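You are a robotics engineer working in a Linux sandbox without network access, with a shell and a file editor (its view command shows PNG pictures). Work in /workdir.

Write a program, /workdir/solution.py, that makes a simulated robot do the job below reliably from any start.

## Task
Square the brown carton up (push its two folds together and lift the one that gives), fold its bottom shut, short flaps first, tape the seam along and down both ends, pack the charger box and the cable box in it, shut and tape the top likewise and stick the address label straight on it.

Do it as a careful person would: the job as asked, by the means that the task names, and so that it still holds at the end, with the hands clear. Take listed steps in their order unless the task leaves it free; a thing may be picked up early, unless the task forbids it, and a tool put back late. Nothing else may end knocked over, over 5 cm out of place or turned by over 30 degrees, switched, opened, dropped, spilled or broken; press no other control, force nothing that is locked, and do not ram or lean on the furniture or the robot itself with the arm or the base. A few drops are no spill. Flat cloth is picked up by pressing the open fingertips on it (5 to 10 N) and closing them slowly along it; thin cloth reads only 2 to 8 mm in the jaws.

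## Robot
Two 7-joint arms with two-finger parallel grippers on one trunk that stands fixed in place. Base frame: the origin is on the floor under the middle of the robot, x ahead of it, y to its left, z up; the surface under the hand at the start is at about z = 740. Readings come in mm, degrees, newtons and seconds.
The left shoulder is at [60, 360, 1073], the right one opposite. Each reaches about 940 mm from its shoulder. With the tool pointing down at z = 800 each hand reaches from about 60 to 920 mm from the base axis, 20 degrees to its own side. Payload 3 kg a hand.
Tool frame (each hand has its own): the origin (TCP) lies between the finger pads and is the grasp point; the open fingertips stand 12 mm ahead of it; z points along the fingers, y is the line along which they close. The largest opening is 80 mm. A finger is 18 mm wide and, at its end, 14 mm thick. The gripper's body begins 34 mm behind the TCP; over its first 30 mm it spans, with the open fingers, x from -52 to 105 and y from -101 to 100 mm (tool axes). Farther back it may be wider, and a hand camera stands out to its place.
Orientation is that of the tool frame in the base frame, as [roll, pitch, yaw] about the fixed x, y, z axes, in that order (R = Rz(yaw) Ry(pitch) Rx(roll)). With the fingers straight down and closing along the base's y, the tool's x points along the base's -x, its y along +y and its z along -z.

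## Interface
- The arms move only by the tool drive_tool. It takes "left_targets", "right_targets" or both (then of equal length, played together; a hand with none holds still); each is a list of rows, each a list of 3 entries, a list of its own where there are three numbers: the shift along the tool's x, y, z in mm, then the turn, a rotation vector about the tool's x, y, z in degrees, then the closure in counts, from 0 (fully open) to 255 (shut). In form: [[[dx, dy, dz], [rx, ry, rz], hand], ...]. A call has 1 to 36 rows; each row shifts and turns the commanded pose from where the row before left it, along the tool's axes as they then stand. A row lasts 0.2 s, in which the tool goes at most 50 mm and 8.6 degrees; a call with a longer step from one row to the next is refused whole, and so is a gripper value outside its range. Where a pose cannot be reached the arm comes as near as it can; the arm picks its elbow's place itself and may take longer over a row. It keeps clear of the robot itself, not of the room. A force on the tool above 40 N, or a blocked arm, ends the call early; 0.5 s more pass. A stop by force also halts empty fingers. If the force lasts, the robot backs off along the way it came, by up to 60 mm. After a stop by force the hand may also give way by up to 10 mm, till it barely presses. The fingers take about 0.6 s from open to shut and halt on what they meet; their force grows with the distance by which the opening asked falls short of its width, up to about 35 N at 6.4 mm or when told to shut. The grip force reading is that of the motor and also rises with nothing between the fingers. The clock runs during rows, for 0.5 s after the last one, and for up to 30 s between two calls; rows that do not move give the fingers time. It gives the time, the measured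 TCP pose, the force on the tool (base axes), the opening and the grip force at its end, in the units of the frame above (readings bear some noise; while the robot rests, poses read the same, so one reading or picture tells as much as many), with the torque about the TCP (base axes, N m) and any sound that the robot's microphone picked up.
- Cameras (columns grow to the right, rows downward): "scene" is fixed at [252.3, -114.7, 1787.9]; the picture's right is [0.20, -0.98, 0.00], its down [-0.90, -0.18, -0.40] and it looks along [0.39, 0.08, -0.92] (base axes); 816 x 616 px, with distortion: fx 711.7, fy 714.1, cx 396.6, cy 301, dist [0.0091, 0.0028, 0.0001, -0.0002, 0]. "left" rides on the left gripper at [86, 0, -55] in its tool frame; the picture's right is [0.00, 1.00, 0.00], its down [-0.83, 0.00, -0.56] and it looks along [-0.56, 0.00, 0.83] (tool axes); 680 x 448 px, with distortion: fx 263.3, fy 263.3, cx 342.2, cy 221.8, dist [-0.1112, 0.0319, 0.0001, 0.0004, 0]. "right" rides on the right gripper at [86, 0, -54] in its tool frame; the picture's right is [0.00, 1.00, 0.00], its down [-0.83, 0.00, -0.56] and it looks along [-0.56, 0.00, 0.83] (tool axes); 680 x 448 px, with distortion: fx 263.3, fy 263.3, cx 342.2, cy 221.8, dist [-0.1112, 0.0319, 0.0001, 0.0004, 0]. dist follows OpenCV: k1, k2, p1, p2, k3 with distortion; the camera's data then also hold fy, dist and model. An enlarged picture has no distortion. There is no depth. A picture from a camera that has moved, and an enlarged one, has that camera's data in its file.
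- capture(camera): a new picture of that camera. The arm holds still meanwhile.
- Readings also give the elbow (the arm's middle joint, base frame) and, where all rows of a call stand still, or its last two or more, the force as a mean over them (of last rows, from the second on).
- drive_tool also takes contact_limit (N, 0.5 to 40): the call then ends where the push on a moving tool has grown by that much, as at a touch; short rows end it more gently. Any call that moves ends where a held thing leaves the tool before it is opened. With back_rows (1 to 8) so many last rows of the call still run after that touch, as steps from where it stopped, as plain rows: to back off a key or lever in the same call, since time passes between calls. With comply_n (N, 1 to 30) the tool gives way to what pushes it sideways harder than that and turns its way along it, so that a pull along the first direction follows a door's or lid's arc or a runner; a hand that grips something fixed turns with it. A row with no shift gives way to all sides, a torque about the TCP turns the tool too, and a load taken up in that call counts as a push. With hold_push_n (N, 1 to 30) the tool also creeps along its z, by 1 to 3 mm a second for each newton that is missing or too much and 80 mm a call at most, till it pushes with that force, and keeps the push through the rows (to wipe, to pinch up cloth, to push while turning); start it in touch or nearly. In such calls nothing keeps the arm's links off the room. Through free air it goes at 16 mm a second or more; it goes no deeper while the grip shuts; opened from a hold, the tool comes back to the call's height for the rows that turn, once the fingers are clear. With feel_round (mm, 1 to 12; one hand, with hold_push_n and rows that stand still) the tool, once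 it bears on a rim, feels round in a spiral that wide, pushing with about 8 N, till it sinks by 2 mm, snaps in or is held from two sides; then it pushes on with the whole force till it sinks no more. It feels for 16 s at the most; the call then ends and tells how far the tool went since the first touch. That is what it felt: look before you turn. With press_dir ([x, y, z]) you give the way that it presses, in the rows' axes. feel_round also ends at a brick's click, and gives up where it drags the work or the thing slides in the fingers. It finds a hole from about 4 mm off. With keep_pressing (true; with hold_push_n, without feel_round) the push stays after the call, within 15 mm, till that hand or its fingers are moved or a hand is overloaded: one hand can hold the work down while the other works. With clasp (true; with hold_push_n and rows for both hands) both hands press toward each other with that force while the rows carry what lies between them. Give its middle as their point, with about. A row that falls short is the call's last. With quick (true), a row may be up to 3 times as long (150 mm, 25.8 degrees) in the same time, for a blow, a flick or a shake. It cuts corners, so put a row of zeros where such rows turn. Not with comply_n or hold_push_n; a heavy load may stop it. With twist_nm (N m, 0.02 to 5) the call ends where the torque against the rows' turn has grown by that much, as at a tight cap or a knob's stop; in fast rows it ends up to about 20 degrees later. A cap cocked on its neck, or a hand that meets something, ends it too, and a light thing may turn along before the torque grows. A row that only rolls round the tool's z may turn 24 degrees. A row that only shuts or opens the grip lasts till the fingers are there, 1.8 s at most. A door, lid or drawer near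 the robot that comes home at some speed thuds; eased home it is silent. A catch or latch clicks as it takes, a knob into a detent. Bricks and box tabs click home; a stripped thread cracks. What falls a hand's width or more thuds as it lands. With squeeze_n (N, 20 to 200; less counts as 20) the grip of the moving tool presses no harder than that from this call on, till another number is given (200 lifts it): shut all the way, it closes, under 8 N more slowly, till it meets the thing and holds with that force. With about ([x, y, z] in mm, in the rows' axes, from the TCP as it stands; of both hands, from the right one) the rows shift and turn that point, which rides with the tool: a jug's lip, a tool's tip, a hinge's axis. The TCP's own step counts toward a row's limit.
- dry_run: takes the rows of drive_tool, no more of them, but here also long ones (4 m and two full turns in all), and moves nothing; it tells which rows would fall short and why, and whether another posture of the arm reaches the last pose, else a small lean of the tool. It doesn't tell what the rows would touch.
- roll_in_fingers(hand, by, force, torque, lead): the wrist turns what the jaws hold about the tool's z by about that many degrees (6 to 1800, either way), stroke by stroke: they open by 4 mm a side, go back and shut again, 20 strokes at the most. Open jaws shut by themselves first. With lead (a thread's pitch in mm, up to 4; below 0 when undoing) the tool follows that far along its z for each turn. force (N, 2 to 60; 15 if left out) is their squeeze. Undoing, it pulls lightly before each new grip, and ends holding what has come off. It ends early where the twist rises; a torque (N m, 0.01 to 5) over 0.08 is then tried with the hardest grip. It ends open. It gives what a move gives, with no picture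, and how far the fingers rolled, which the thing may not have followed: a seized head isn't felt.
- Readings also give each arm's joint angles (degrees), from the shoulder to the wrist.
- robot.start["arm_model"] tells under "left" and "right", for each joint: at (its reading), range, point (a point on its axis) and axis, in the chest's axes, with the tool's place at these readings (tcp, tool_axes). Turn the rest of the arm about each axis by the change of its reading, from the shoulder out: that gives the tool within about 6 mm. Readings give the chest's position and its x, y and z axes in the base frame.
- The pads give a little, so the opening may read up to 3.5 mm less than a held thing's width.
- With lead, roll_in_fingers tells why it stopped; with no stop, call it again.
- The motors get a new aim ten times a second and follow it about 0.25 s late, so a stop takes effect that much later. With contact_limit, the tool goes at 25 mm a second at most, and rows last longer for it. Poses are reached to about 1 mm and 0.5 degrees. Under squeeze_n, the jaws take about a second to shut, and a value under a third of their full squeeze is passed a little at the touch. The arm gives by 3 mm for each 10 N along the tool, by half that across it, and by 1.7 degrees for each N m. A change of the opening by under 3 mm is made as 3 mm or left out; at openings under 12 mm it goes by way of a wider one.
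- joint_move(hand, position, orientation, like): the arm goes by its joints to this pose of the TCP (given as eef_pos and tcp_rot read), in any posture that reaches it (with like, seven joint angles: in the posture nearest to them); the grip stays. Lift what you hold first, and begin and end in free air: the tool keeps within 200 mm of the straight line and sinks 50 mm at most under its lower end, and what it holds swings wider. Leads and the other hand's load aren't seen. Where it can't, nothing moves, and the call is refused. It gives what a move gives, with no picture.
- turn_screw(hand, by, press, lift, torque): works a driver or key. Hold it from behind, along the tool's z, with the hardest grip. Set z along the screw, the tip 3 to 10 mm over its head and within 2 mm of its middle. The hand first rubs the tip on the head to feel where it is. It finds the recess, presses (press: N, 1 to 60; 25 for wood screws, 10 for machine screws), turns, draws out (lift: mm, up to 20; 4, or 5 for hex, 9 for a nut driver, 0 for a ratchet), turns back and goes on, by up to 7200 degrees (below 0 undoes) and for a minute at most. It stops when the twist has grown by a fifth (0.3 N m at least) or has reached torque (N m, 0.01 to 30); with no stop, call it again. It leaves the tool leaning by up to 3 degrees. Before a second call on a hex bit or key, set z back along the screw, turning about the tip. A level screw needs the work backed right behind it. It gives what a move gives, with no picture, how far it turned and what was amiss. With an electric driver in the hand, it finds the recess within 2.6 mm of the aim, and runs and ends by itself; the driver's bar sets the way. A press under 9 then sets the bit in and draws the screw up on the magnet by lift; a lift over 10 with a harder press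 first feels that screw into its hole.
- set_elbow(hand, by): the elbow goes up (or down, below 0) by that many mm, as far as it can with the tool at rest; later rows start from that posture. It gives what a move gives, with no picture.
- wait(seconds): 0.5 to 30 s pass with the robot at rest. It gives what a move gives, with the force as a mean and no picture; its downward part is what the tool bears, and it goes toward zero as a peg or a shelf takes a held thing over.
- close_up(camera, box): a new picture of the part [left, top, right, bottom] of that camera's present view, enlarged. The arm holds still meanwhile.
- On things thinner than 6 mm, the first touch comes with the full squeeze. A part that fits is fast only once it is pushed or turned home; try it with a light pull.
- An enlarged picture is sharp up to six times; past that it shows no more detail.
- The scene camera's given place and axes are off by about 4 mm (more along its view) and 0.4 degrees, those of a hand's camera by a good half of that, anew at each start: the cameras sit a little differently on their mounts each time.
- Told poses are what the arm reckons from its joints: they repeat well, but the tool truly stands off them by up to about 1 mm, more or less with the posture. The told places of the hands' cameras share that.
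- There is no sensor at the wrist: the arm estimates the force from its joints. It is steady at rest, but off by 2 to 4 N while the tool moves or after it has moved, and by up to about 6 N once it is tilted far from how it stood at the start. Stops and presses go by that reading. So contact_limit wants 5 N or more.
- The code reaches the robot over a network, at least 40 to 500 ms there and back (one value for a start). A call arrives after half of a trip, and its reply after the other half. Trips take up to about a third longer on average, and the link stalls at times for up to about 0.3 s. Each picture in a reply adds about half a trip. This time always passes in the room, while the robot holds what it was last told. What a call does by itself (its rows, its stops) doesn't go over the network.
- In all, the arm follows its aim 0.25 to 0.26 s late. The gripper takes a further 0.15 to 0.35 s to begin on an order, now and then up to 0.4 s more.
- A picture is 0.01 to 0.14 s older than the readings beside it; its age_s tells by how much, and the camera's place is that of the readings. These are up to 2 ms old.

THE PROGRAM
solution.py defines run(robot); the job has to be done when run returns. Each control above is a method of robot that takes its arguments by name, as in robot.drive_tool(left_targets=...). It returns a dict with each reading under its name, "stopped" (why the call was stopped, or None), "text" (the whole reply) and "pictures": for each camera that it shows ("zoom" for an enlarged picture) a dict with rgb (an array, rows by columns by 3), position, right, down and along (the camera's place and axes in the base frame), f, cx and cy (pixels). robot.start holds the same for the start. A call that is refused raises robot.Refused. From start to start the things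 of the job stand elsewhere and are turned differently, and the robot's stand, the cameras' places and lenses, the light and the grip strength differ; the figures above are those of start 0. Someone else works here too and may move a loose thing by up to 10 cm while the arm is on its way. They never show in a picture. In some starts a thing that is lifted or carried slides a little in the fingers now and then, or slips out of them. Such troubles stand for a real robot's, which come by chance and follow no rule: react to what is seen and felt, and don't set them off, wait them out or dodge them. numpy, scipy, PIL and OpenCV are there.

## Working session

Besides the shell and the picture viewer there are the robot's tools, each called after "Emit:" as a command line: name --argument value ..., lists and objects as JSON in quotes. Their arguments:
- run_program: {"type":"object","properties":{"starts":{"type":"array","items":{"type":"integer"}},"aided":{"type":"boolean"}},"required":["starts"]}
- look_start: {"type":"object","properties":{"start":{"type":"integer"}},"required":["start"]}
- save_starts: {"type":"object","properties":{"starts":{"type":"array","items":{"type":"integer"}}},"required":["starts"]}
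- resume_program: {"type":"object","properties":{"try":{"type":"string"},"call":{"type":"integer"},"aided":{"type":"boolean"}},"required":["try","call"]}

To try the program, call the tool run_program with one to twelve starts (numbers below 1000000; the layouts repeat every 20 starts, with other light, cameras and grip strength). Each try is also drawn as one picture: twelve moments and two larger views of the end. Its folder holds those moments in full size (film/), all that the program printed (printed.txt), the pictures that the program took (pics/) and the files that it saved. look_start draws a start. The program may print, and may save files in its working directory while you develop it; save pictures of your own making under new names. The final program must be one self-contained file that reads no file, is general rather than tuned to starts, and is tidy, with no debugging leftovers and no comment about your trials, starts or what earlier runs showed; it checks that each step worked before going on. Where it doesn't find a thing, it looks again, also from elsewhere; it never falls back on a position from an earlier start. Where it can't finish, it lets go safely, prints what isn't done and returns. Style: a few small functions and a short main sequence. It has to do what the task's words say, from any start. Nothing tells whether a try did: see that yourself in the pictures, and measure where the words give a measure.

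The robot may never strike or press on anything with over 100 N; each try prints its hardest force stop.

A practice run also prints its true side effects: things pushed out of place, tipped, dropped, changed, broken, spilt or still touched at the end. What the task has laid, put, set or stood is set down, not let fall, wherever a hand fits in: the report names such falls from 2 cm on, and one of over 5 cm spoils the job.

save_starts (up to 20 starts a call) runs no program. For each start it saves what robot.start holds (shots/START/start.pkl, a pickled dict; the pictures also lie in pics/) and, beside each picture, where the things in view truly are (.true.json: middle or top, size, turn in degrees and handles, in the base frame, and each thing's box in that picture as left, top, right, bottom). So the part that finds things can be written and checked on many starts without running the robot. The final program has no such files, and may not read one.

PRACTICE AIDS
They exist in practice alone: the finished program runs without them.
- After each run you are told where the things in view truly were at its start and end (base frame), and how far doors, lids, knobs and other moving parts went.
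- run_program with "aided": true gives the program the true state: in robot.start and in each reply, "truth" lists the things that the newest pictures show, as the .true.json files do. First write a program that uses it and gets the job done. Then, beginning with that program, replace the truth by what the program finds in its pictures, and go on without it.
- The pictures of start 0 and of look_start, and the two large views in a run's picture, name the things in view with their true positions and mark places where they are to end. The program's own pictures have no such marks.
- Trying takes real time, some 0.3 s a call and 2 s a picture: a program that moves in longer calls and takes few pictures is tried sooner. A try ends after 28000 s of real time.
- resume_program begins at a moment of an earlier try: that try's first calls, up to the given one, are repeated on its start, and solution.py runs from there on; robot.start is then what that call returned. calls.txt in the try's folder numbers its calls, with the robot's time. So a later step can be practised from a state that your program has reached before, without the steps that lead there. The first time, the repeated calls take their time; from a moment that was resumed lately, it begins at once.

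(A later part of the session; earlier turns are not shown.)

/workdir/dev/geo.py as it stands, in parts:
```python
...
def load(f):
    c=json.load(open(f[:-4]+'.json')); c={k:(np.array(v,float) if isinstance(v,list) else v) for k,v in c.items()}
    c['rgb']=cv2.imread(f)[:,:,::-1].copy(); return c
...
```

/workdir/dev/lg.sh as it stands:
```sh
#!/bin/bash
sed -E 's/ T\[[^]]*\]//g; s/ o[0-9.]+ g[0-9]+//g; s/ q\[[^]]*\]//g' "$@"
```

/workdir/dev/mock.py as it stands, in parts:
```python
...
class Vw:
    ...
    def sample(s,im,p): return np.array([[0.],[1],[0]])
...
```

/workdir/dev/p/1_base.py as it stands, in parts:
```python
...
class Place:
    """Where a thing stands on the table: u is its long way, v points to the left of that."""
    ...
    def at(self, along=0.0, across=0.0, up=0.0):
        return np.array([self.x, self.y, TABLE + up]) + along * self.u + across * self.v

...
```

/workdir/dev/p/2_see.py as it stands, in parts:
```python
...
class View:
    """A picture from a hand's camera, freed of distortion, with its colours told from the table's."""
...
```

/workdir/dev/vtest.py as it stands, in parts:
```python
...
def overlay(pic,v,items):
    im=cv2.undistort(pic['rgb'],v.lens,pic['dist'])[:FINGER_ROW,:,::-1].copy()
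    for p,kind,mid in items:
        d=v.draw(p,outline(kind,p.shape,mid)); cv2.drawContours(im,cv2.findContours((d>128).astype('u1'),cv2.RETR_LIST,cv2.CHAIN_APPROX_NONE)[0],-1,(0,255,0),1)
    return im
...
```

```bash
cd /workdir; grep -E "^==|DONE" runs/055_start104/log.txt; tail -3 runs/055_start104/calls.txt; sed -n '/== 8 /,/== 9 /p' runs/055_start104/log.txt | sed -E 's/ q\[[^]]*\]//g' | cut -c1-170
```

```text
== 0 finding the things @0
== 1 clearing the middle of the table @4
== 2 setting up the cameras @33
== 3 squaring the carton @76
== 4 standing it bottom up @89
== 5 opening the long bottom flaps @99
== 6 folding the short bottom flaps @105
== 7 turning it for the tape @112
== 8 shutting and taping the bottom @125
== 9 turning the carton over @176
== 10 opening the long top flaps @189
== 11 turning it for packing @195
== 12 opening the short top flaps @208
== 13 packing the charger box @215
== 14 packing the cable box @233
== 15 folding the short top flaps @251
== 16 turning it for the tape again @258
== 17 shutting and taping the top @271
== 18 sticking the label on @321
DONE
351 800.2 s drive_tool
352 800.4 s capture
353 804.3 s drive_tool
== 8 shutting and taping the bottom @125
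#126 t275 look:1054 L[471,-36,1273] F[-2,2,0] T[-0.3,-0.1,0.1] o0.0 g34
@127 t275 l open 528,-34,-10,-40,105 iou 0.97
#128 t280 fold_long_flaps:812 L[500,123,1046] F[-1,1,1] T[-0.1,-0.3,0.1] o0.0 g34 R[449,-175,1044] F[0,-2,0] T[0.2,-0.1,0.0] o0.0 g34
#129 t281 fold_long_flaps:813 L[500,123,946] F[-2,2,0] T[-0.2,-0.2,0.1] o0.0 g34 R[450,-175,943] F[0,-1,0] T[0.1,-0.1,0.0] o0.0 g34
#130 t285 fold_long_flaps:814 L[480,-1,930] F[-4,3,7] T[-0.1,-0.4,0.7] o0.0 g34 R[469,-65,928] F[2,1,7] T[-0.3,0.1,0.0] o0.0 g34
#131 t287 fold_long_flaps:815 L[475,-29,929] F[-4,3,21] T[-0.2,-0.2,0.6] o0.0 g34 R[468,-65,928] F[3,2,8] T[-0.1,0.3,0.2] o0.0 g34
#132 t289 fold_long_flaps:817 R[451,-168,1058] F[2,1,0] T[-0.2,0.0,0.0] o0.0 g34
  bear left -> 0.0
#133 t292 fold_long_flaps:819 R[430,-380,1119] F[0,-1,0] T[0.2,-0.0,0.1] o0.0 g34
#134 t294 look:1054 R[552,-604,1045] F[-1,-1,0] T[0.0,-0.1,-0.2] o0.0 g34
@135 t294 r gun 578,-601,38 iou 0.95
#136 t296 pick_gun:838 R[555,-641,915] F[0,-2,0] T[0.2,-0.0,-0.1] o69.5 g0
  match gun -> 0.89
#138 t298 pick_gun:840 R[554,-640,815] F[0,-3,0] T[0.3,0.1,-0.0] o69.5 g0
#139 t300 pick_gun:840 R[555,-640,766] F[0,-2,-1] T[0.1,0.0,-0.0] o69.5 g0
  lower right -> 0.0
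#140 t303 pick_gun:842 R[554,-640,765] F[-1,-2,0] T[0.3,-0.5,0.0] o21.9 g44
#142 t306 pick_gun:849 R[502,-425,766] F[0,-2,-5] T[0.1,0.2,-0.0] o21.9 g44
   truth red tape gun [545.0, -409.0, 769.0] 0.0 {'tilt': 0}
#143 t311 pick_gun:850 R[547,-523,982] F[3,1,-4] T[-0.3,0.1,0.2] o21.9 g43
   truth red tape gun [591.0, -509.0, 981.0] 16.0 {'tilt': 70}
  sag -> 0.35
#145 t315 lay_tape:890 R[751,-246,1126] F[3,-1,-3] T[-0.4,-0.1,0.0] o21.9 g44
   truth red tape gun [745.0, -249.0, 1080.0] 169.0 {'tilt': 90}
#146 t318 lay_tape:891 R[778,-78,1002] F[3,0,-4] T[-0.2,-0.2,0.2] o21.9 g44
   truth red tape gun [771.0, -82.0, 956.0] 170.0 {'tilt': 90}
#147 t322 lay_tape:892 R[765,-78,1042] F[10,-1,-3] T[-0.5,-1.3,0.1] o24.7 g44 heard: rip, rip
   truth red tape gun [757.0, -81.0, 995.0] 169.0 {'tilt': 91}
#148 t327 lay_tape:895 R[661,-58,1124] F[2,1,-2] T[-0.3,-0.1,-0.1] o21.9 g44
   truth red tape gun [677.0, -65.0, 1079.0] 161.0 {'tilt': 90}
#149 t329 lay_tape:897 R[660,-58,1113] F[4,1,0] T[-0.2,0.0,0.2] o21.9 g44
   truth red tape gun [676.0, -65.0, 1067.0] 158.0 {'tilt': 90}
#150 t330 bear_down:793 R[661,-58,1110] F[4,0,2] T[-0.2,0.2,0.2] o21.9 g44 heard: rip
#151 t331 bear_down:793 R[661,-58,1110] F[4,0,7] T[-0.2,0.3,0.2] o21.9 g44
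#152 t332 bear_down:793 R[661,-58,1110] F[4,0,9] T[-0.3,0.3,0.2] o21.9 g44
  bear right -> 6.5
#153 t334 lay_tape:899 R[619,-52,1110] F[3,1,10] T[-0.2,0.3,-0.0] o21.9 g44 heard: rip
   truth red tape gun [634.0, -59.0, 1064.0] 160.0 {'tilt': 90}
#154 t338 lay_tape:900 L[530,22,930] F[-3,5,20] T[-0.4,-0.3,0.6] o0.0 g34 heard: rip
  bear left -> 0.0
#155 t342 lay_tape:903 R[479,-27,1109] F[4,0,9] T[-0.3,0.2,0.0] o21.9 g44 heard: rip, rip, rip
   truth red tape gun [494.0, -34.0, 1064.0] 163.0 {'tilt': 90}
#156 t347 lay_tape:904 R[301,4,1054] F[2,-1,2] T[-0.3,-0.6,0.0] o21.9 g44
   truth red tape gun [347.0, -8.0, 1044.0] -10.0 {'tilt': 90}
#157 t350 lay_tape:905 R[275,8,1017] F[3,1,-2] T[-0.4,0.1,0.1] o21.9 g44
   truth red tape gun [321.0, -4.0, 1007.0] -10.0 {'tilt': 90}
#158 t353 lay_tape:906 R[284,6,980] F[-2,1,-3] T[-0.2,0.6,0.0] o21.9 g44 heard: rip, rip
   truth brown carton [564.0, 32.0, 861.0] 175.0 {'tilt': 90}
   truth red tape gun [331.0, -5.0, 979.0] -9.0 {'tilt': 90}
#159 t356 lay_tape:907 R[341,-3,1022] F[2,0,-4] T[-0.1,0.1,0.1] o21.9 g44 heard: rip
   truth red tape gun [380.0, -14.0, 995.0] -9.0 {'tilt': 90}
#160 t358 lay_tape:908 R[344,-4,1159] F[2,1,-2] T[-0.4,0.0,0.0] o21.9 g44 heard: snap
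   truth red tape gun [375.0, -13.0, 1123.0] -9.0 {'tilt': 90}
#161 t360 lay_tape:909 R[572,-175,1158] F[2,1,-4] T[-0.2,-0.0,0.2] o21.9 g44
   truth red tape gun [590.0, -182.0, 1113.0] 65.0 {'tilt': 91}
#162 t362 shut_and_tape:926 L[546,128,1080] F[-5,2,0] T[-0.3,-0.4,0.5] o0.0 g34
   truth red tape gun [590.0, -182.0, 1113.0] 87.0 {'tilt': 90}
#163 t366 put_gun_down:856 R[548,-523,980] F[3,1,-5] T[-0.4,0.2,0.2] o21.9 g44
   truth red tape gun [593.0, -507.0, 978.0] 16.0 {'tilt': 70}
#164 t370 put_gun_down:857 R[503,-425,766] F[-1,-2,-4] T[0.2,0.2,0.0] o21.9 g44
   truth red tape gun [548.0, -409.0, 770.0] 0.0 {'tilt': 0}
#165 t373 put_gun_down:859 R[556,-640,766] F[1,-4,2] T[0.2,0.4,-0.1] o21.9 g43
   truth red tape gun [580.0, -600.0, 769.0] 38.0 {'tilt': 0}
#166 t375 put_gun_down:860 R[556,-640,764] F[1,-2,0] T[0.2,-0.0,-0.0] o70.4 g0
#167 t377 put_gun_down:861 R[556,-640,914] F[0,-2,0] T[0.1,0.0,0.0] o70.4 g0
#168 t379 shut_and_tape:928 R[432,-380,1117] F[1,-1,0] T[0.2,0.0,-0.1] o70.4 g0
#169 t382 look:1054 L[484,-35,1226] F[-1,2,2] T[-0.2,-0.1,-0.0] o0.0 g34
@170 t382 l shut 561,-40,-4 iou 0.96
#171 t385 tape_gaps:485 L[430,-25,1031] F[-1,3,0] T[-0.3,-0.2,0.1] o0.0 g34
#173 t390 tape_gaps:485 L[692,-56,1032] F[-2,1,0] T[-0.2,-0.3,0.1] o0.0 g34
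  gaps -> 0
#175 t396 shut_and_tape:933 L[430,329,1120] F[-1,2,0] T[-0.1,-0.4,0.1] o0.0 g34
== 9 turning the carton over @176
```

```bash
cd /workdir; sed -n '/== 3 /,$p' runs/055_start106/log.txt | dev/lg.sh | cut -c1-200 | grep -v -E "withdraw|look:" | head -50; grep -h "as was asked" runs/055_start101/log.txt | head -1 | sed 's/.*stopped/stopped/'; grep -h "bear right" runs/05[1-5]*/log.txt | tr '\n' ' '; grep -h "sag" runs/05[1-5]*/log.txt | tr '\n' ' '
```

```text
== 3 squaring the carton @51
@53 t91 r flat 467,-108,-106 iou 0.98
#54 t94 square_up:628 L[520,76,872] F[-1,2,2] R[415,-291,881] F[0,2,2]
   truth red tape gun [634.0, -572.0, 769.0] 10.0 {'tilt': 0}
#55 t96 square_up:629 L[520,77,753] F[-2,0,4] R[414,-291,762] F[0,0,0] stopped in row 6 (left hand): the force on the tool passed its limit at 40 N (the readings are from after the stop); the commande
HITCH ['square_up:629', 'both:211', 'move:164'] stopped in row 6 (left hand): the force on the tool passed its limit at 40 N (the readings are from after the stop); the commanded pose is now the measu
@61 t112 r flat 467,-107,-106 iou 0.98
#62 t116 square_up:628 L[519,76,874] F[-1,2,3] R[418,-290,882] F[-1,0,1]
#63 t117 square_up:629 L[518,77,753] F[-1,2,1] R[418,-290,762] F[1,0,2]
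#64 t120 square_up:630 L[517,66,754] F[6,27,5] R[420,-279,760] F[-7,-30,5]
#65 t124 square_up:632 L[518,72,755] F[-2,4,6] R[432,-240,853] F[0,-4,4] stopped in row 18 (left hand): the force on the tool passed its limit at 40 N (the readings are from after the stop); the comma
HITCH ['square_up:632', 'both:211', 'move:164'] stopped in row 18 (left hand): the force on the tool passed its limit at 40 N (the readings are from after the stop); the commanded pose is now the meas
@71 t139 r flat 465,-115,-106 iou 0.95
#72 t144 square_up:628 L[519,67,874] F[-1,0,2] R[412,-297,881] F[2,0,2]
#73 t146 square_up:629 L[518,68,753] F[-2,2,1] R[412,-298,761] F[0,-2,0]
#74 t149 square_up:630 L[518,57,753] F[4,29,4] R[416,-285,762] F[-8,-31,5]
#75 t154 square_up:632 L[517,61,755] F[0,-1,2] R[448,-175,889] F[-2,-4,2]
#76 t158 square_up:633 L[564,222,855] F[-2,-1,2] R[481,-61,857] F[0,0,0]
#78 t170 square_up:635 R[446,-180,896] F[1,2,0]
#79 t172 square_up:636 L[564,218,1012] F[0,0,2] R[426,-248,1006] F[1,1,0]
#80 t175 square_up:637 L[430,328,1119] F[-2,0,0]
   truth brown carton [514.0, 66.0, 742.0] -106.0 {'tilt': 0}
@83 t183 r tube 484,-17,-9,105 iou 0.89
HITCH ['square_up:641'] the carton does not stay square
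GAVE UP squaring the carton
stopped in row 6 (left hand): the force on the tool changed by as much as was asked; the commanded pose now lies on the row's line, as far along as the tool got
  bear right -> 5.94   bear right -> 5.82   bear right -> 6.5   bear right -> 4.82 sag 3.0961041362888544 sag 2.2526076656883536 sag 3.3281393443060647   sag -> 1.2   sag -> 0.13   sag -> 0.16   sag -> 0.23   sag -> -0.05   sag -> 0.35   sag -> 0.37 
```

```bash
cd /workdir; cat dev/vtest.py; cat dev/mock.py | head -70
```

```text
import sys,glob,json,time,pickle; sys.path.insert(0,'/workdir/dev')
import numpy as np,cv2,itertools
from geo import load
P='/workdir/dev/p/'
G={'itertools':itertools}; exec(compile(''.join(open(P+f).read() for f in ('1_base.py','2_see.py','3_steps.py')),'sol','exec'),G); globals().update({k:v for k,v in G.items() if k[0]!='_'})
def truth(n):
    T={}
    for f in glob.glob(f'/workdir/shots/{n}/pics/*.true.json'):
        for v in json.load(open(f)).values():
            if isinstance(v,list): T.update({t['name']:t for t in v if isinstance(t,dict)})
    o={}
    for k,nm,d in (('charger','charger box',90),('cable','cable box',90),('label','address label',90),('gun','red tape gun',0)):
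        if nm in T: o[k]=Place(*T[nm]['centre'][:2],T[nm]['yaw']+d)
    if 'brown carton' in T: t=T['brown carton']; p=np.array(t['centre'])+70*heading(t['yaw']); o['flat']=Place(p[0],p[1],t['yaw'])
    return o
def overlay(pic,v,items):
    im=cv2.undistort(pic['rgb'],v.lens,pic['dist'])[:FINGER_ROW,:,::-1].copy()
    for p,kind,mid in items:
        d=v.draw(p,outline(kind,p.shape,mid)); cv2.drawContours(im,cv2.findContours((d>128).astype('u1'),cv2.RETR_LIST,cv2.CHAIN_APPROX_NONE)[0],-1,(0,255,0),1)
    return im
if __name__=='__main__':
    for n in range(20):
        T=truth(n); s=f'{n:2d}'
        for cam in ('left','right'):
            v=View(load(glob.glob(f'/workdir/shots/{n}/pics/*_{cam}.png')[0])); s+=' |'
            for k,t in T.items():
                pts=v.pixels(t.at()+np.vstack(outline(k,(),0))@np.array([t.u,t.v,Z]))
                if (pts<0).any() or pts[:,0].max()>680 or pts[:,1].max()>295: continue
                p=v.find(k)
                s+=f' {k[:3]} '+('NONE' if p is None else f'{p.x-t.x:.1f},{p.y-t.y:.1f},{wrap(p.yaw-t.yaw,360 if k=="gun" else 180):.1f}')+f'({100*v.misfit:.0f})'
        print(s)
"""offline reach check: python mock.py layout..."""
import sys,re,json,glob,inspect; sys.path.insert(0,'/workdir/dev')
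import numpy as np, aik, warnings; warnings.simplefilter('ignore')
np.set_printoptions(precision=0,suppress=True,linewidth=200)
src=''.join(open('/workdir/dev/p/'+f).read() for f in ('1_base.py','2_see.py','3_steps.py','4_main.py'))
G={}; exec(compile(src,'sol','exec'),G); Rot=G['Rotation']; Place=G['Place']
def true_place(T,k):
    if k=='flat': t=T['brown carton']; p=np.array(t['centre'][:2])+70*G['heading'](t['yaw'])[:2]; return Place(*p,t['yaw'])
    t=T[{'gun':'red tape gun','label':'address label'}.get(k,k+' box')]; return Place(*t['centre'][:2],t['yaw']+(0 if k=='gun' else 90))
G['true_place']=true_place
GUN={2:(757,-575,15),3:(680,-640,-10),6:(680,-550,10),7:(700,-520,5),9:(690,-480,15),10:(600,-520,25),13:(600,-500,15),14:(700,-470,25),15:(720,-440,-12),16:(640,-530,0),18:(716,-436,-3)}
HAND=np.array([[x,y,z] for x in(-19,19) for y in(-101,-50,0,50,101) for z in(-41,-110)]+[[-52,y,z] for y in(-16,16) for z in(-46,-83)]+[[95,y,-49] for y in(-13,13)]+[[107,y,-68] for y in(-13,13)])
class R:
    Refused=KeyError
    def __init__(s,n):
        s.P={'left':(np.array([500.,250,1050]),G['DOWN']),'right':(np.array([550.,-250,1020]),G['DOWN'])}; s.q={h:np.array([5,-10,7,135,3,55,10.]) for h in s.P}; s.t=0; s.log={}; s.open={'left':80,'right':80}
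        T={}
        for f in glob.glob(f'/workdir/shots/{n}/pics/*.true.json'):
            for v in json.load(open(f)).values():
                if isinstance(v,list): T.update({t['name'].replace('brown carton ',''):t for t in v if isinstance(t,dict)})
        if 'red tape gun' not in T: T['red tape gun']=dict(centre=GUN[n][:2],yaw=GUN[n][2])
        if 'brown carton' not in T: t=T['inside']; T['brown carton']=dict(centre=np.array(t.get('centre',t.get('top')))-44*G['heading'](t['yaw']-90),yaw=t['yaw'])
        s.seen={'carton' if k=='flat' else k:G['true_place'](T,k) for k in ('flat','gun','label','charger','cable')}
        s.start=s.rep()
    def rep(s):
        r=dict(clock=s.t,stopped=None,text='')
        st=[f.function for f in inspect.stack(0)]
        for h,(p,M) in s.P.items():
            r[h+'_eef_pos']=p; r[h+'_tcp_rot']=Rot.from_matrix(M).as_euler('xyz',degrees=True); r[h+'_joint angles']=s.q[h]; r[h+'_force']=[0,0,0]; r[h+'_grip_force']=22; r[h+'_torque']=[0,0,0]
            r[h+'_opening']=50 if 'pick_box' in st else 3 if 'swing' in st else 22
        return r
    def joint_move(s,hand,position,orientation,like): s.q[hand]=np.array(like,float); return s.rep()
    def wait(s,seconds): s.t+=seconds; return s.rep()
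    def drive_tool(s,**k):
        st=[f for f in inspect.stack(0) if f.filename=='sol' and f.function not in('drive','move','both','fly','jaws','attempt','run','home','roll','locate','lower','stand_by')]
        key=(st[-1].function if st else 'run',st[0].lineno if st else 0)
        for h in s.P:
            rows=k.get(h+'_targets',[]); assert len(rows)<=36
            for i,(d,w,g) in enumerate(rows):
                assert np.linalg.norm(d)<=50 and np.linalg.norm(w)<=8.6,(key,d,w)
                p,M=s.P[h]; s.P[h]=p,M=p+M@d,M@Rot.from_rotvec(w,degrees=True).as_matrix()
                if i%2==0 or i==len(rows)-1:
                    q,m,E,W=aik.allik(h,p,M,3); ok=(abs(q[:,4])<150)&(E[:,2]>1050)&(E[:,1]*G['HANDS'][h]>100)&(abs(q[:,0])<130)&(abs(q[:,2])<130)&(abs(q[:,6]-s.q[h][6])<70)
                    if ok.any():
                        j=np.argmax(np.where(ok,np.minimum(m,30)-0.15*abs(q-s.q[h]).max(1),-1e3)); s.q[h]=q[j]; mm=m[ok].max()
                    else: mm=-1
                    pts=p+HAND@M.T; L=s.seen['label']; d=pts-L.at(12); fd=(np.abs(np.c_[d@L.u,d@L.v,pts[:,2]-740])-[72,60,76]).max(1).min()
                    e=s.log.setdefault(key+(h,),[99,None,999,999,999])
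                    if mm<e[0]: e[0],e[1]=mm,(st[0].lineno if st else 0,p,s.q[h])
                    e[2]=min(e[2],pts[:,2].min()-740); e[3]=min(e[3],fd); e[4]=min(e[4],(765+.65*(pts[:,2]-740)-pts[:,0])[pts[:,1]<100].min(initial=999))
        s.t+=0.2*max(len(v) for v in k.values() if isinstance(v,list))+0.8
        r=s.rep(); r['text']='heard: rip'; return r
def look(arms,hand,kind,guess,middle=0,farther=0,side=0):
    _,up,d,sl=G['KINDS'][kind]; arms.fly(**{hand:G['view_pose'](hand,guess.at(up=up+middle),d+farther,sl,side)})
    st=[f for f in inspect.stack(0)]; fn=[f.function for f in st]
    if kind=='flat' and getattr(arms,'dr',0): return G['FLAT_STATION']
    if kind=='flat': arms.dr=1
    if 'spread_flaps' in fn: return Place(guess.x,guess.y,guess.yaw,-45,0 if st[fn.index('spread_flaps')].frame.f_locals['long'] else -28)
    return guess
class Vw:
    n=0
    def match(s,*a): return 1
    def has_inside(s,*a): Vw.n+=1; return Vw.n%2==0
    red=0
    def sample(s,im,p): return np.array([[0.],[1],[0]])
G['snap']=lambda a,h:Vw(); G['bear_down']=lambda *a:2
G['look']=look; G['handle_angle']=lambda a:0
def go(n,verbose):
    r=R(n); r.stage=0; G['JOB'][0]=('s',lambda a,seen:seen.update(r.seen))
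    t=G['turn_over']
```

```bash
cd /workdir/dev; ls ../runs/055_start100/look_1[3-9]*; cat > t7.py <<'E'
from vtest import *
ims=[]
for n in sys.argv[2:]:
    d=pickle.load(open(f'/workdir/runs/{sys.argv[1]}/look_{int(n):03d}.pkl','rb')); v=View(d['pic'],d['offset'])
    im=overlay(d['pic'],v,[]); m=np.zeros_like(im); m[v.masks['red']]=(0,0,255); m[v.masks['card']]=(0,160,200); m[(v.light<-0.35)&~v.masks['red']&~v.masks['card']]=(128,128,128)
    ims.append(np.hstack([im,m]))
cv2.imwrite('/workdir/pics/m.png',np.vstack(ims))
E
python t7.py 055_start100 138 140 144
```

```text
../runs/055_start100/look_130.pkl
../runs/055_start100/look_138.pkl
../runs/055_start100/look_140.pkl
../runs/055_start100/look_142.pkl
../runs/055_start100/look_144.pkl
../runs/055_start100/look_146.pkl
../runs/055_start100/look_155.pkl
../runs/055_start100/look_164.pkl
../runs/055_start100/look_166.pkl
../runs/055_start100/look_168.pkl
../runs/055_start100/look_170.pkl
../runs/055_start100/look_172.pkl
```

View /workdir/pics/m.png

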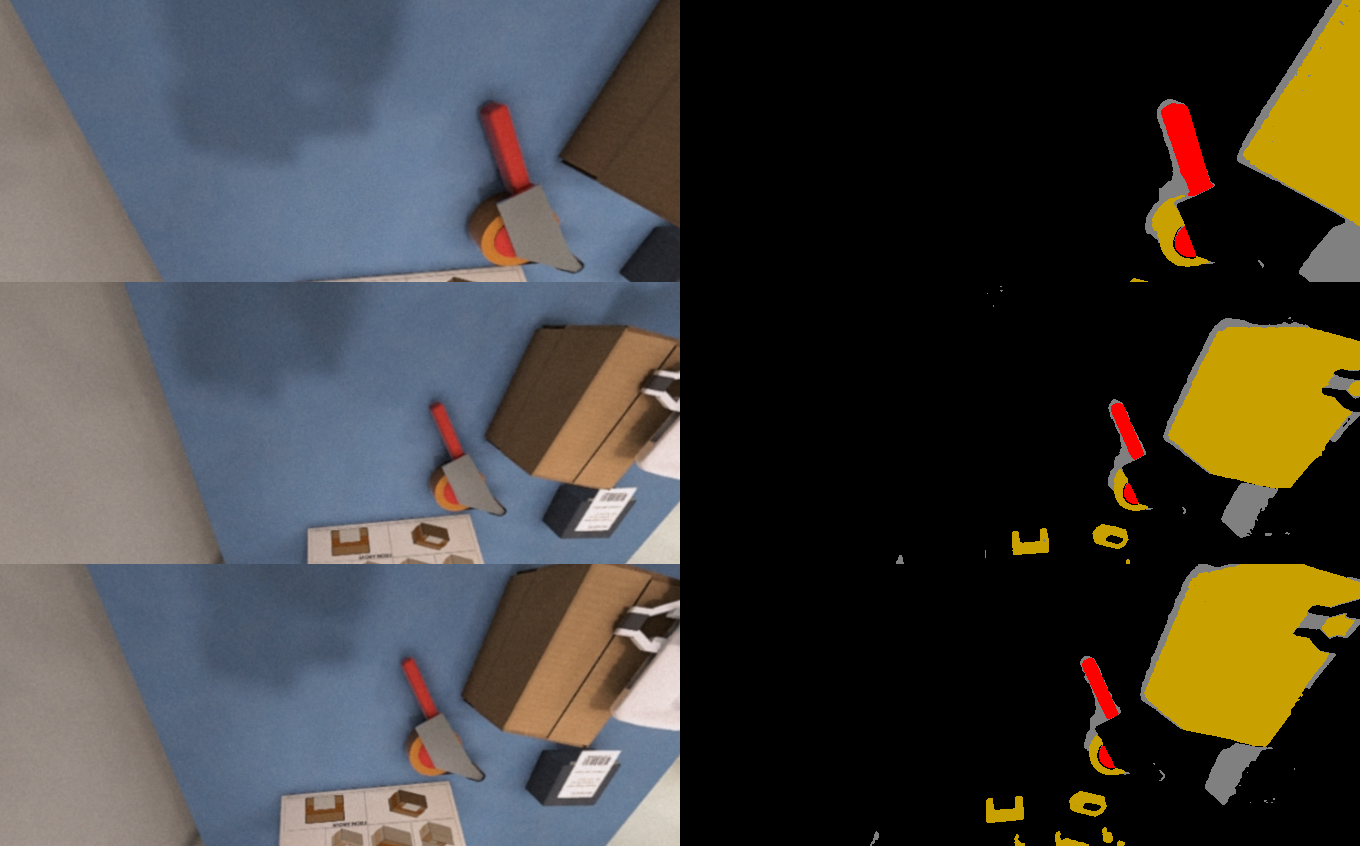

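```bash
cd /workdir/dev; cat > t8.py <<'E'
from vtest import *
ims=[]
for n in (138,164):
    d=pickle.load(open(f'/workdir/runs/055_start100/look_{int(n):03d}.pkl','rb')); v=View(d['pic'],d['offset'])
    im=cv2.undistort(d['pic']['rgb'],v.lens,d['pic']['dist'])[:,:,::-1].copy()
    g=Place(653,-160,35)
    for z in (55,45):
        a,b=np.meshgrid(np.arange(-180,180,.5),np.arange(90,-90,-.5))
        pts=g.at(up=z)+a[...,None]*g.u+b[...,None]*g.v
        o=v.sample(im,pts)
        for x in range(-160,180,20): cv2.line(o,((x+180)*2,0),((x+180)*2,8 if x else 360),(0,255,255),1)
        for y in range(-80,90,20): cv2.line(o,(0,(90-y)*2),(8 if y else 720,(90-y)*2),(0,255,255),1)
        ims.append(o)
cv2.imwrite('/workdir/pics/m.png',np.vstack([np.hstack(ims[:2]),np.hstack(ims[2:])]))
E
python t8.py
```

```text
(no output)
```

View /workdir/pics/m.png

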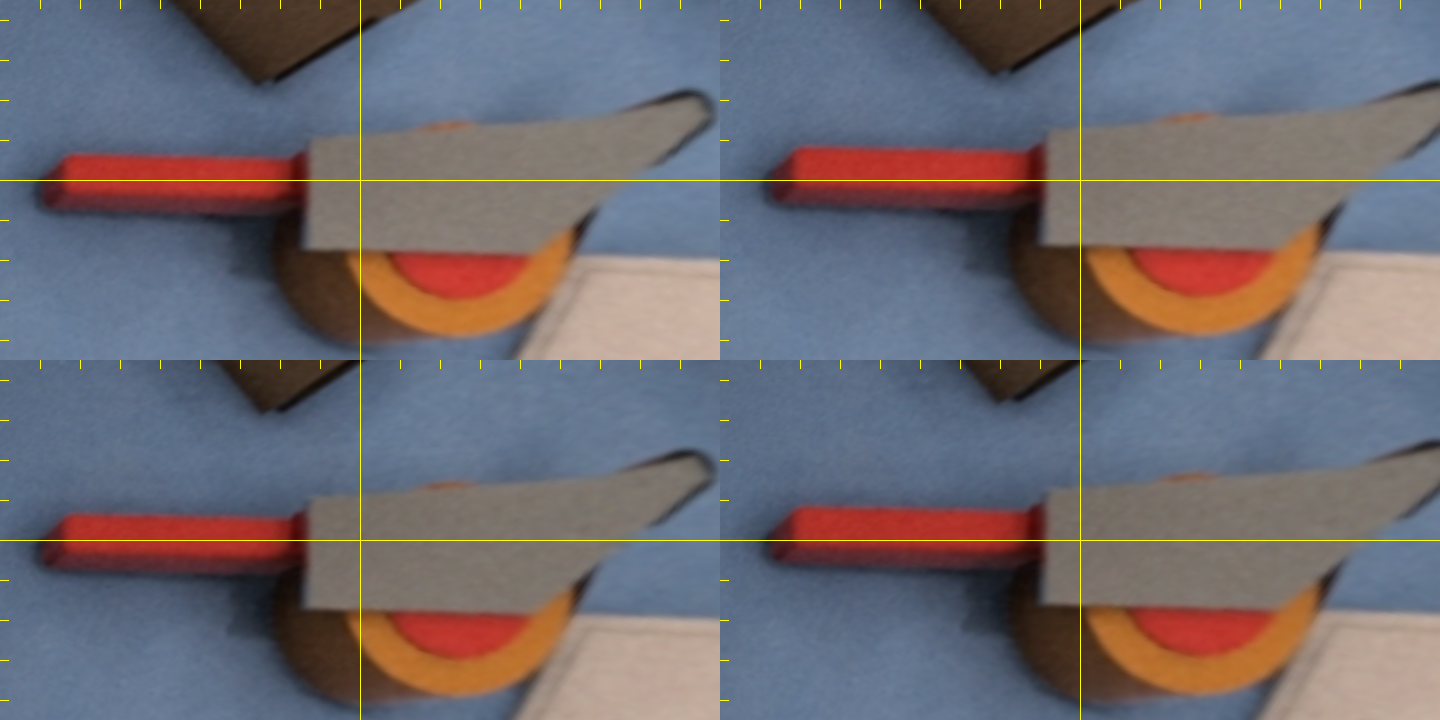

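```bash
cd /workdir/dev; rm -rf p_bak_055; cp -r p p_bak_055; grep -h " drag:" ../runs/055_start10[456]/log.txt | ./lg.sh | head -24; grep -h "^@.*flat" ../runs/055_start104/log.txt; for s in 100 101 102 104 105 106; do grep -h -m1 "pick_box:50[59]" ../runs/055_start$s/log.txt | grep -o " g[0-9]*"; done | tr '\n' ' '; sed -n '/== 8 /,/== 9 /p' ../runs/055_start102/log.txt | grep -E "lay_tape|carton|^@" | sed -E 's/ q\[[^]]*\]//g' | cut -c1-150 | tail -22
```

```text
#36 t64 drag:587 R[575,-280,858] F[-1,0,0]
#37 t66 drag:588 R[576,-280,764] F[-7,-3,16]
#38 t73 drag:589 R[470,-108,764] F[3,-2,16]
#39 t74 drag:590 R[468,-110,857] F[-1,-2,-1]
#44 t82 drag:587 R[466,-117,857] F[-1,-3,0]
#45 t84 drag:588 R[466,-117,764] F[-5,-4,18]
#46 t87 drag:589 R[472,-109,764] F[3,-1,16]
#47 t88 drag:590 R[468,-110,856] F[-1,-4,0]
#50 t93 drag:587 R[470,-110,857] F[-1,-2,2]
#51 t95 drag:588 R[470,-110,764] F[-5,-5,19]
#52 t97 drag:589 R[470,-109,764] F[1,-3,16]
#53 t98 drag:590 R[469,-110,857] F[0,-3,0]
#56 t103 drag:587 R[471,-109,857] F[0,-1,0]
#57 t105 drag:588 R[471,-109,764] F[-5,-4,20]
#58 t106 drag:589 R[471,-109,764] F[2,-2,18]
#59 t108 drag:590 R[468,-110,856] F[-1,-2,1]
#324 t730 drag:587 R[542,-36,954] F[-2,-1,-1]
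#325 t732 drag:588 R[543,-36,857] F[-3,-3,7]
#326 t735 drag:589 R[491,-130,857] F[-2,1,7]
#327 t736 drag:590 R[491,-131,954] F[-1,-2,0]
#34 t53 drag:587 R[444,-165,859] F[-1,1,0]
#35 t55 drag:588 R[444,-164,764] F[-2,0,17]
#36 t62 drag:589 R[468,-109,764] F[-1,1,13]
#37 t63 drag:590 R[468,-110,858] F[1,-1,-1]
@35 t61 r flat 575,-280,-33 iou 0.96
@41 t76 r flat 464,-118,-62 iou 0.96
@43 t79 r flat 466,-117,-62 iou 0.96
@49 t90 r flat 470,-110,-89 iou 0.96
@55 t100 r flat 470,-109,-97 iou 0.96
@66 t119 r flat 471,-110,-102 iou 0.96
@69 t125 l flat 472,-103,-102 iou 0.98
@71 t129 l flat 468,-107,-102 iou 0.98
@74 t135 r flat 476,-106,-102 iou 0.96
@76 t139 r flat 471,-110,-102 iou 0.96
@78 t140 r flat 472,-106,-102 iou 0.96
 g37  g28  g44  g43  g31  g34    truth brown carton [535.0, 41.0, 861.0] 171.0 {'tilt': 90}
@183 t416 l open 522,-31,-9,50,115 iou 0.97
@191 t435 r gun 670,-613,23 iou 0.95
#201 t456 lay_tape:890 R[746,-240,1127] F[2,0,-2] T[0.0,-0.6,-0.1] o21.9 g44
#202 t459 lay_tape:891 R[772,-72,1004] F[1,0,0] T[0.0,-0.4,-0.0] o21.9 g44
#203 t462 lay_tape:892 R[759,-72,1043] F[10,-3,-2] T[-0.1,-1.6,0.0] o24.4 g44 heard: rip, rip
#204 t468 lay_tape:895 R[655,-53,1125] F[1,0,-1] T[0.1,-0.4,-0.1] o21.9 g44
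#205 t469 lay_tape:897 R[654,-52,1114] F[2,0,4] T[-0.1,-0.3,0.1] o21.9 g44
#209 t475 lay_tape:899 R[613,-47,1111] F[3,-1,9] T[0.3,-0.2,0.0] o21.9 g44 heard: rip
#210 t478 lay_tape:900 L[522,28,927] F[0,0,14] T[0.0,0.2,0.2] o0.0 g34
#212 t483 lay_tape:903 R[472,-24,1111] F[4,-1,10] T[0.0,-0.1,-0.0] o21.9 g45 heard: rip, rip, rip
#213 t488 lay_tape:904 R[294,5,1055] F[3,0,2] T[0.0,-0.5,0.2] o21.9 g44
#214 t491 lay_tape:905 R[267,10,1018] F[2,1,2] T[-0.2,-0.1,0.1] o21.9 g44
#215 t494 lay_tape:906 R[275,10,986] F[-9,1,15] T[-0.3,-1.7,-0.1] o24.2 g44 heard: rip
   truth brown carton [562.0, 38.0, 861.0] 178.0 {'tilt': 90}
#216 t497 lay_tape:907 R[332,0,1032] F[-7,0,26] T[-0.4,-2.8,-0.2] o30.8 g44
   truth brown carton [587.0, 41.0, 861.0] -178.0 {'tilt': 90}
#217 t500 lay_tape:908 R[336,-2,1159] F[1,1,-1] T[0.0,-0.1,-0.1] o21.9 g44 heard: snap
#218 t502 lay_tape:909 R[567,-170,1160] F[1,-1,-1] T[-0.0,-0.3,-0.1] o21.9 g44
@227 t524 l shut 589,-32,2 iou 0.92
@229 t526 l shut 588,-32,2 iou 0.97
== 9 turning the carton over @234
```

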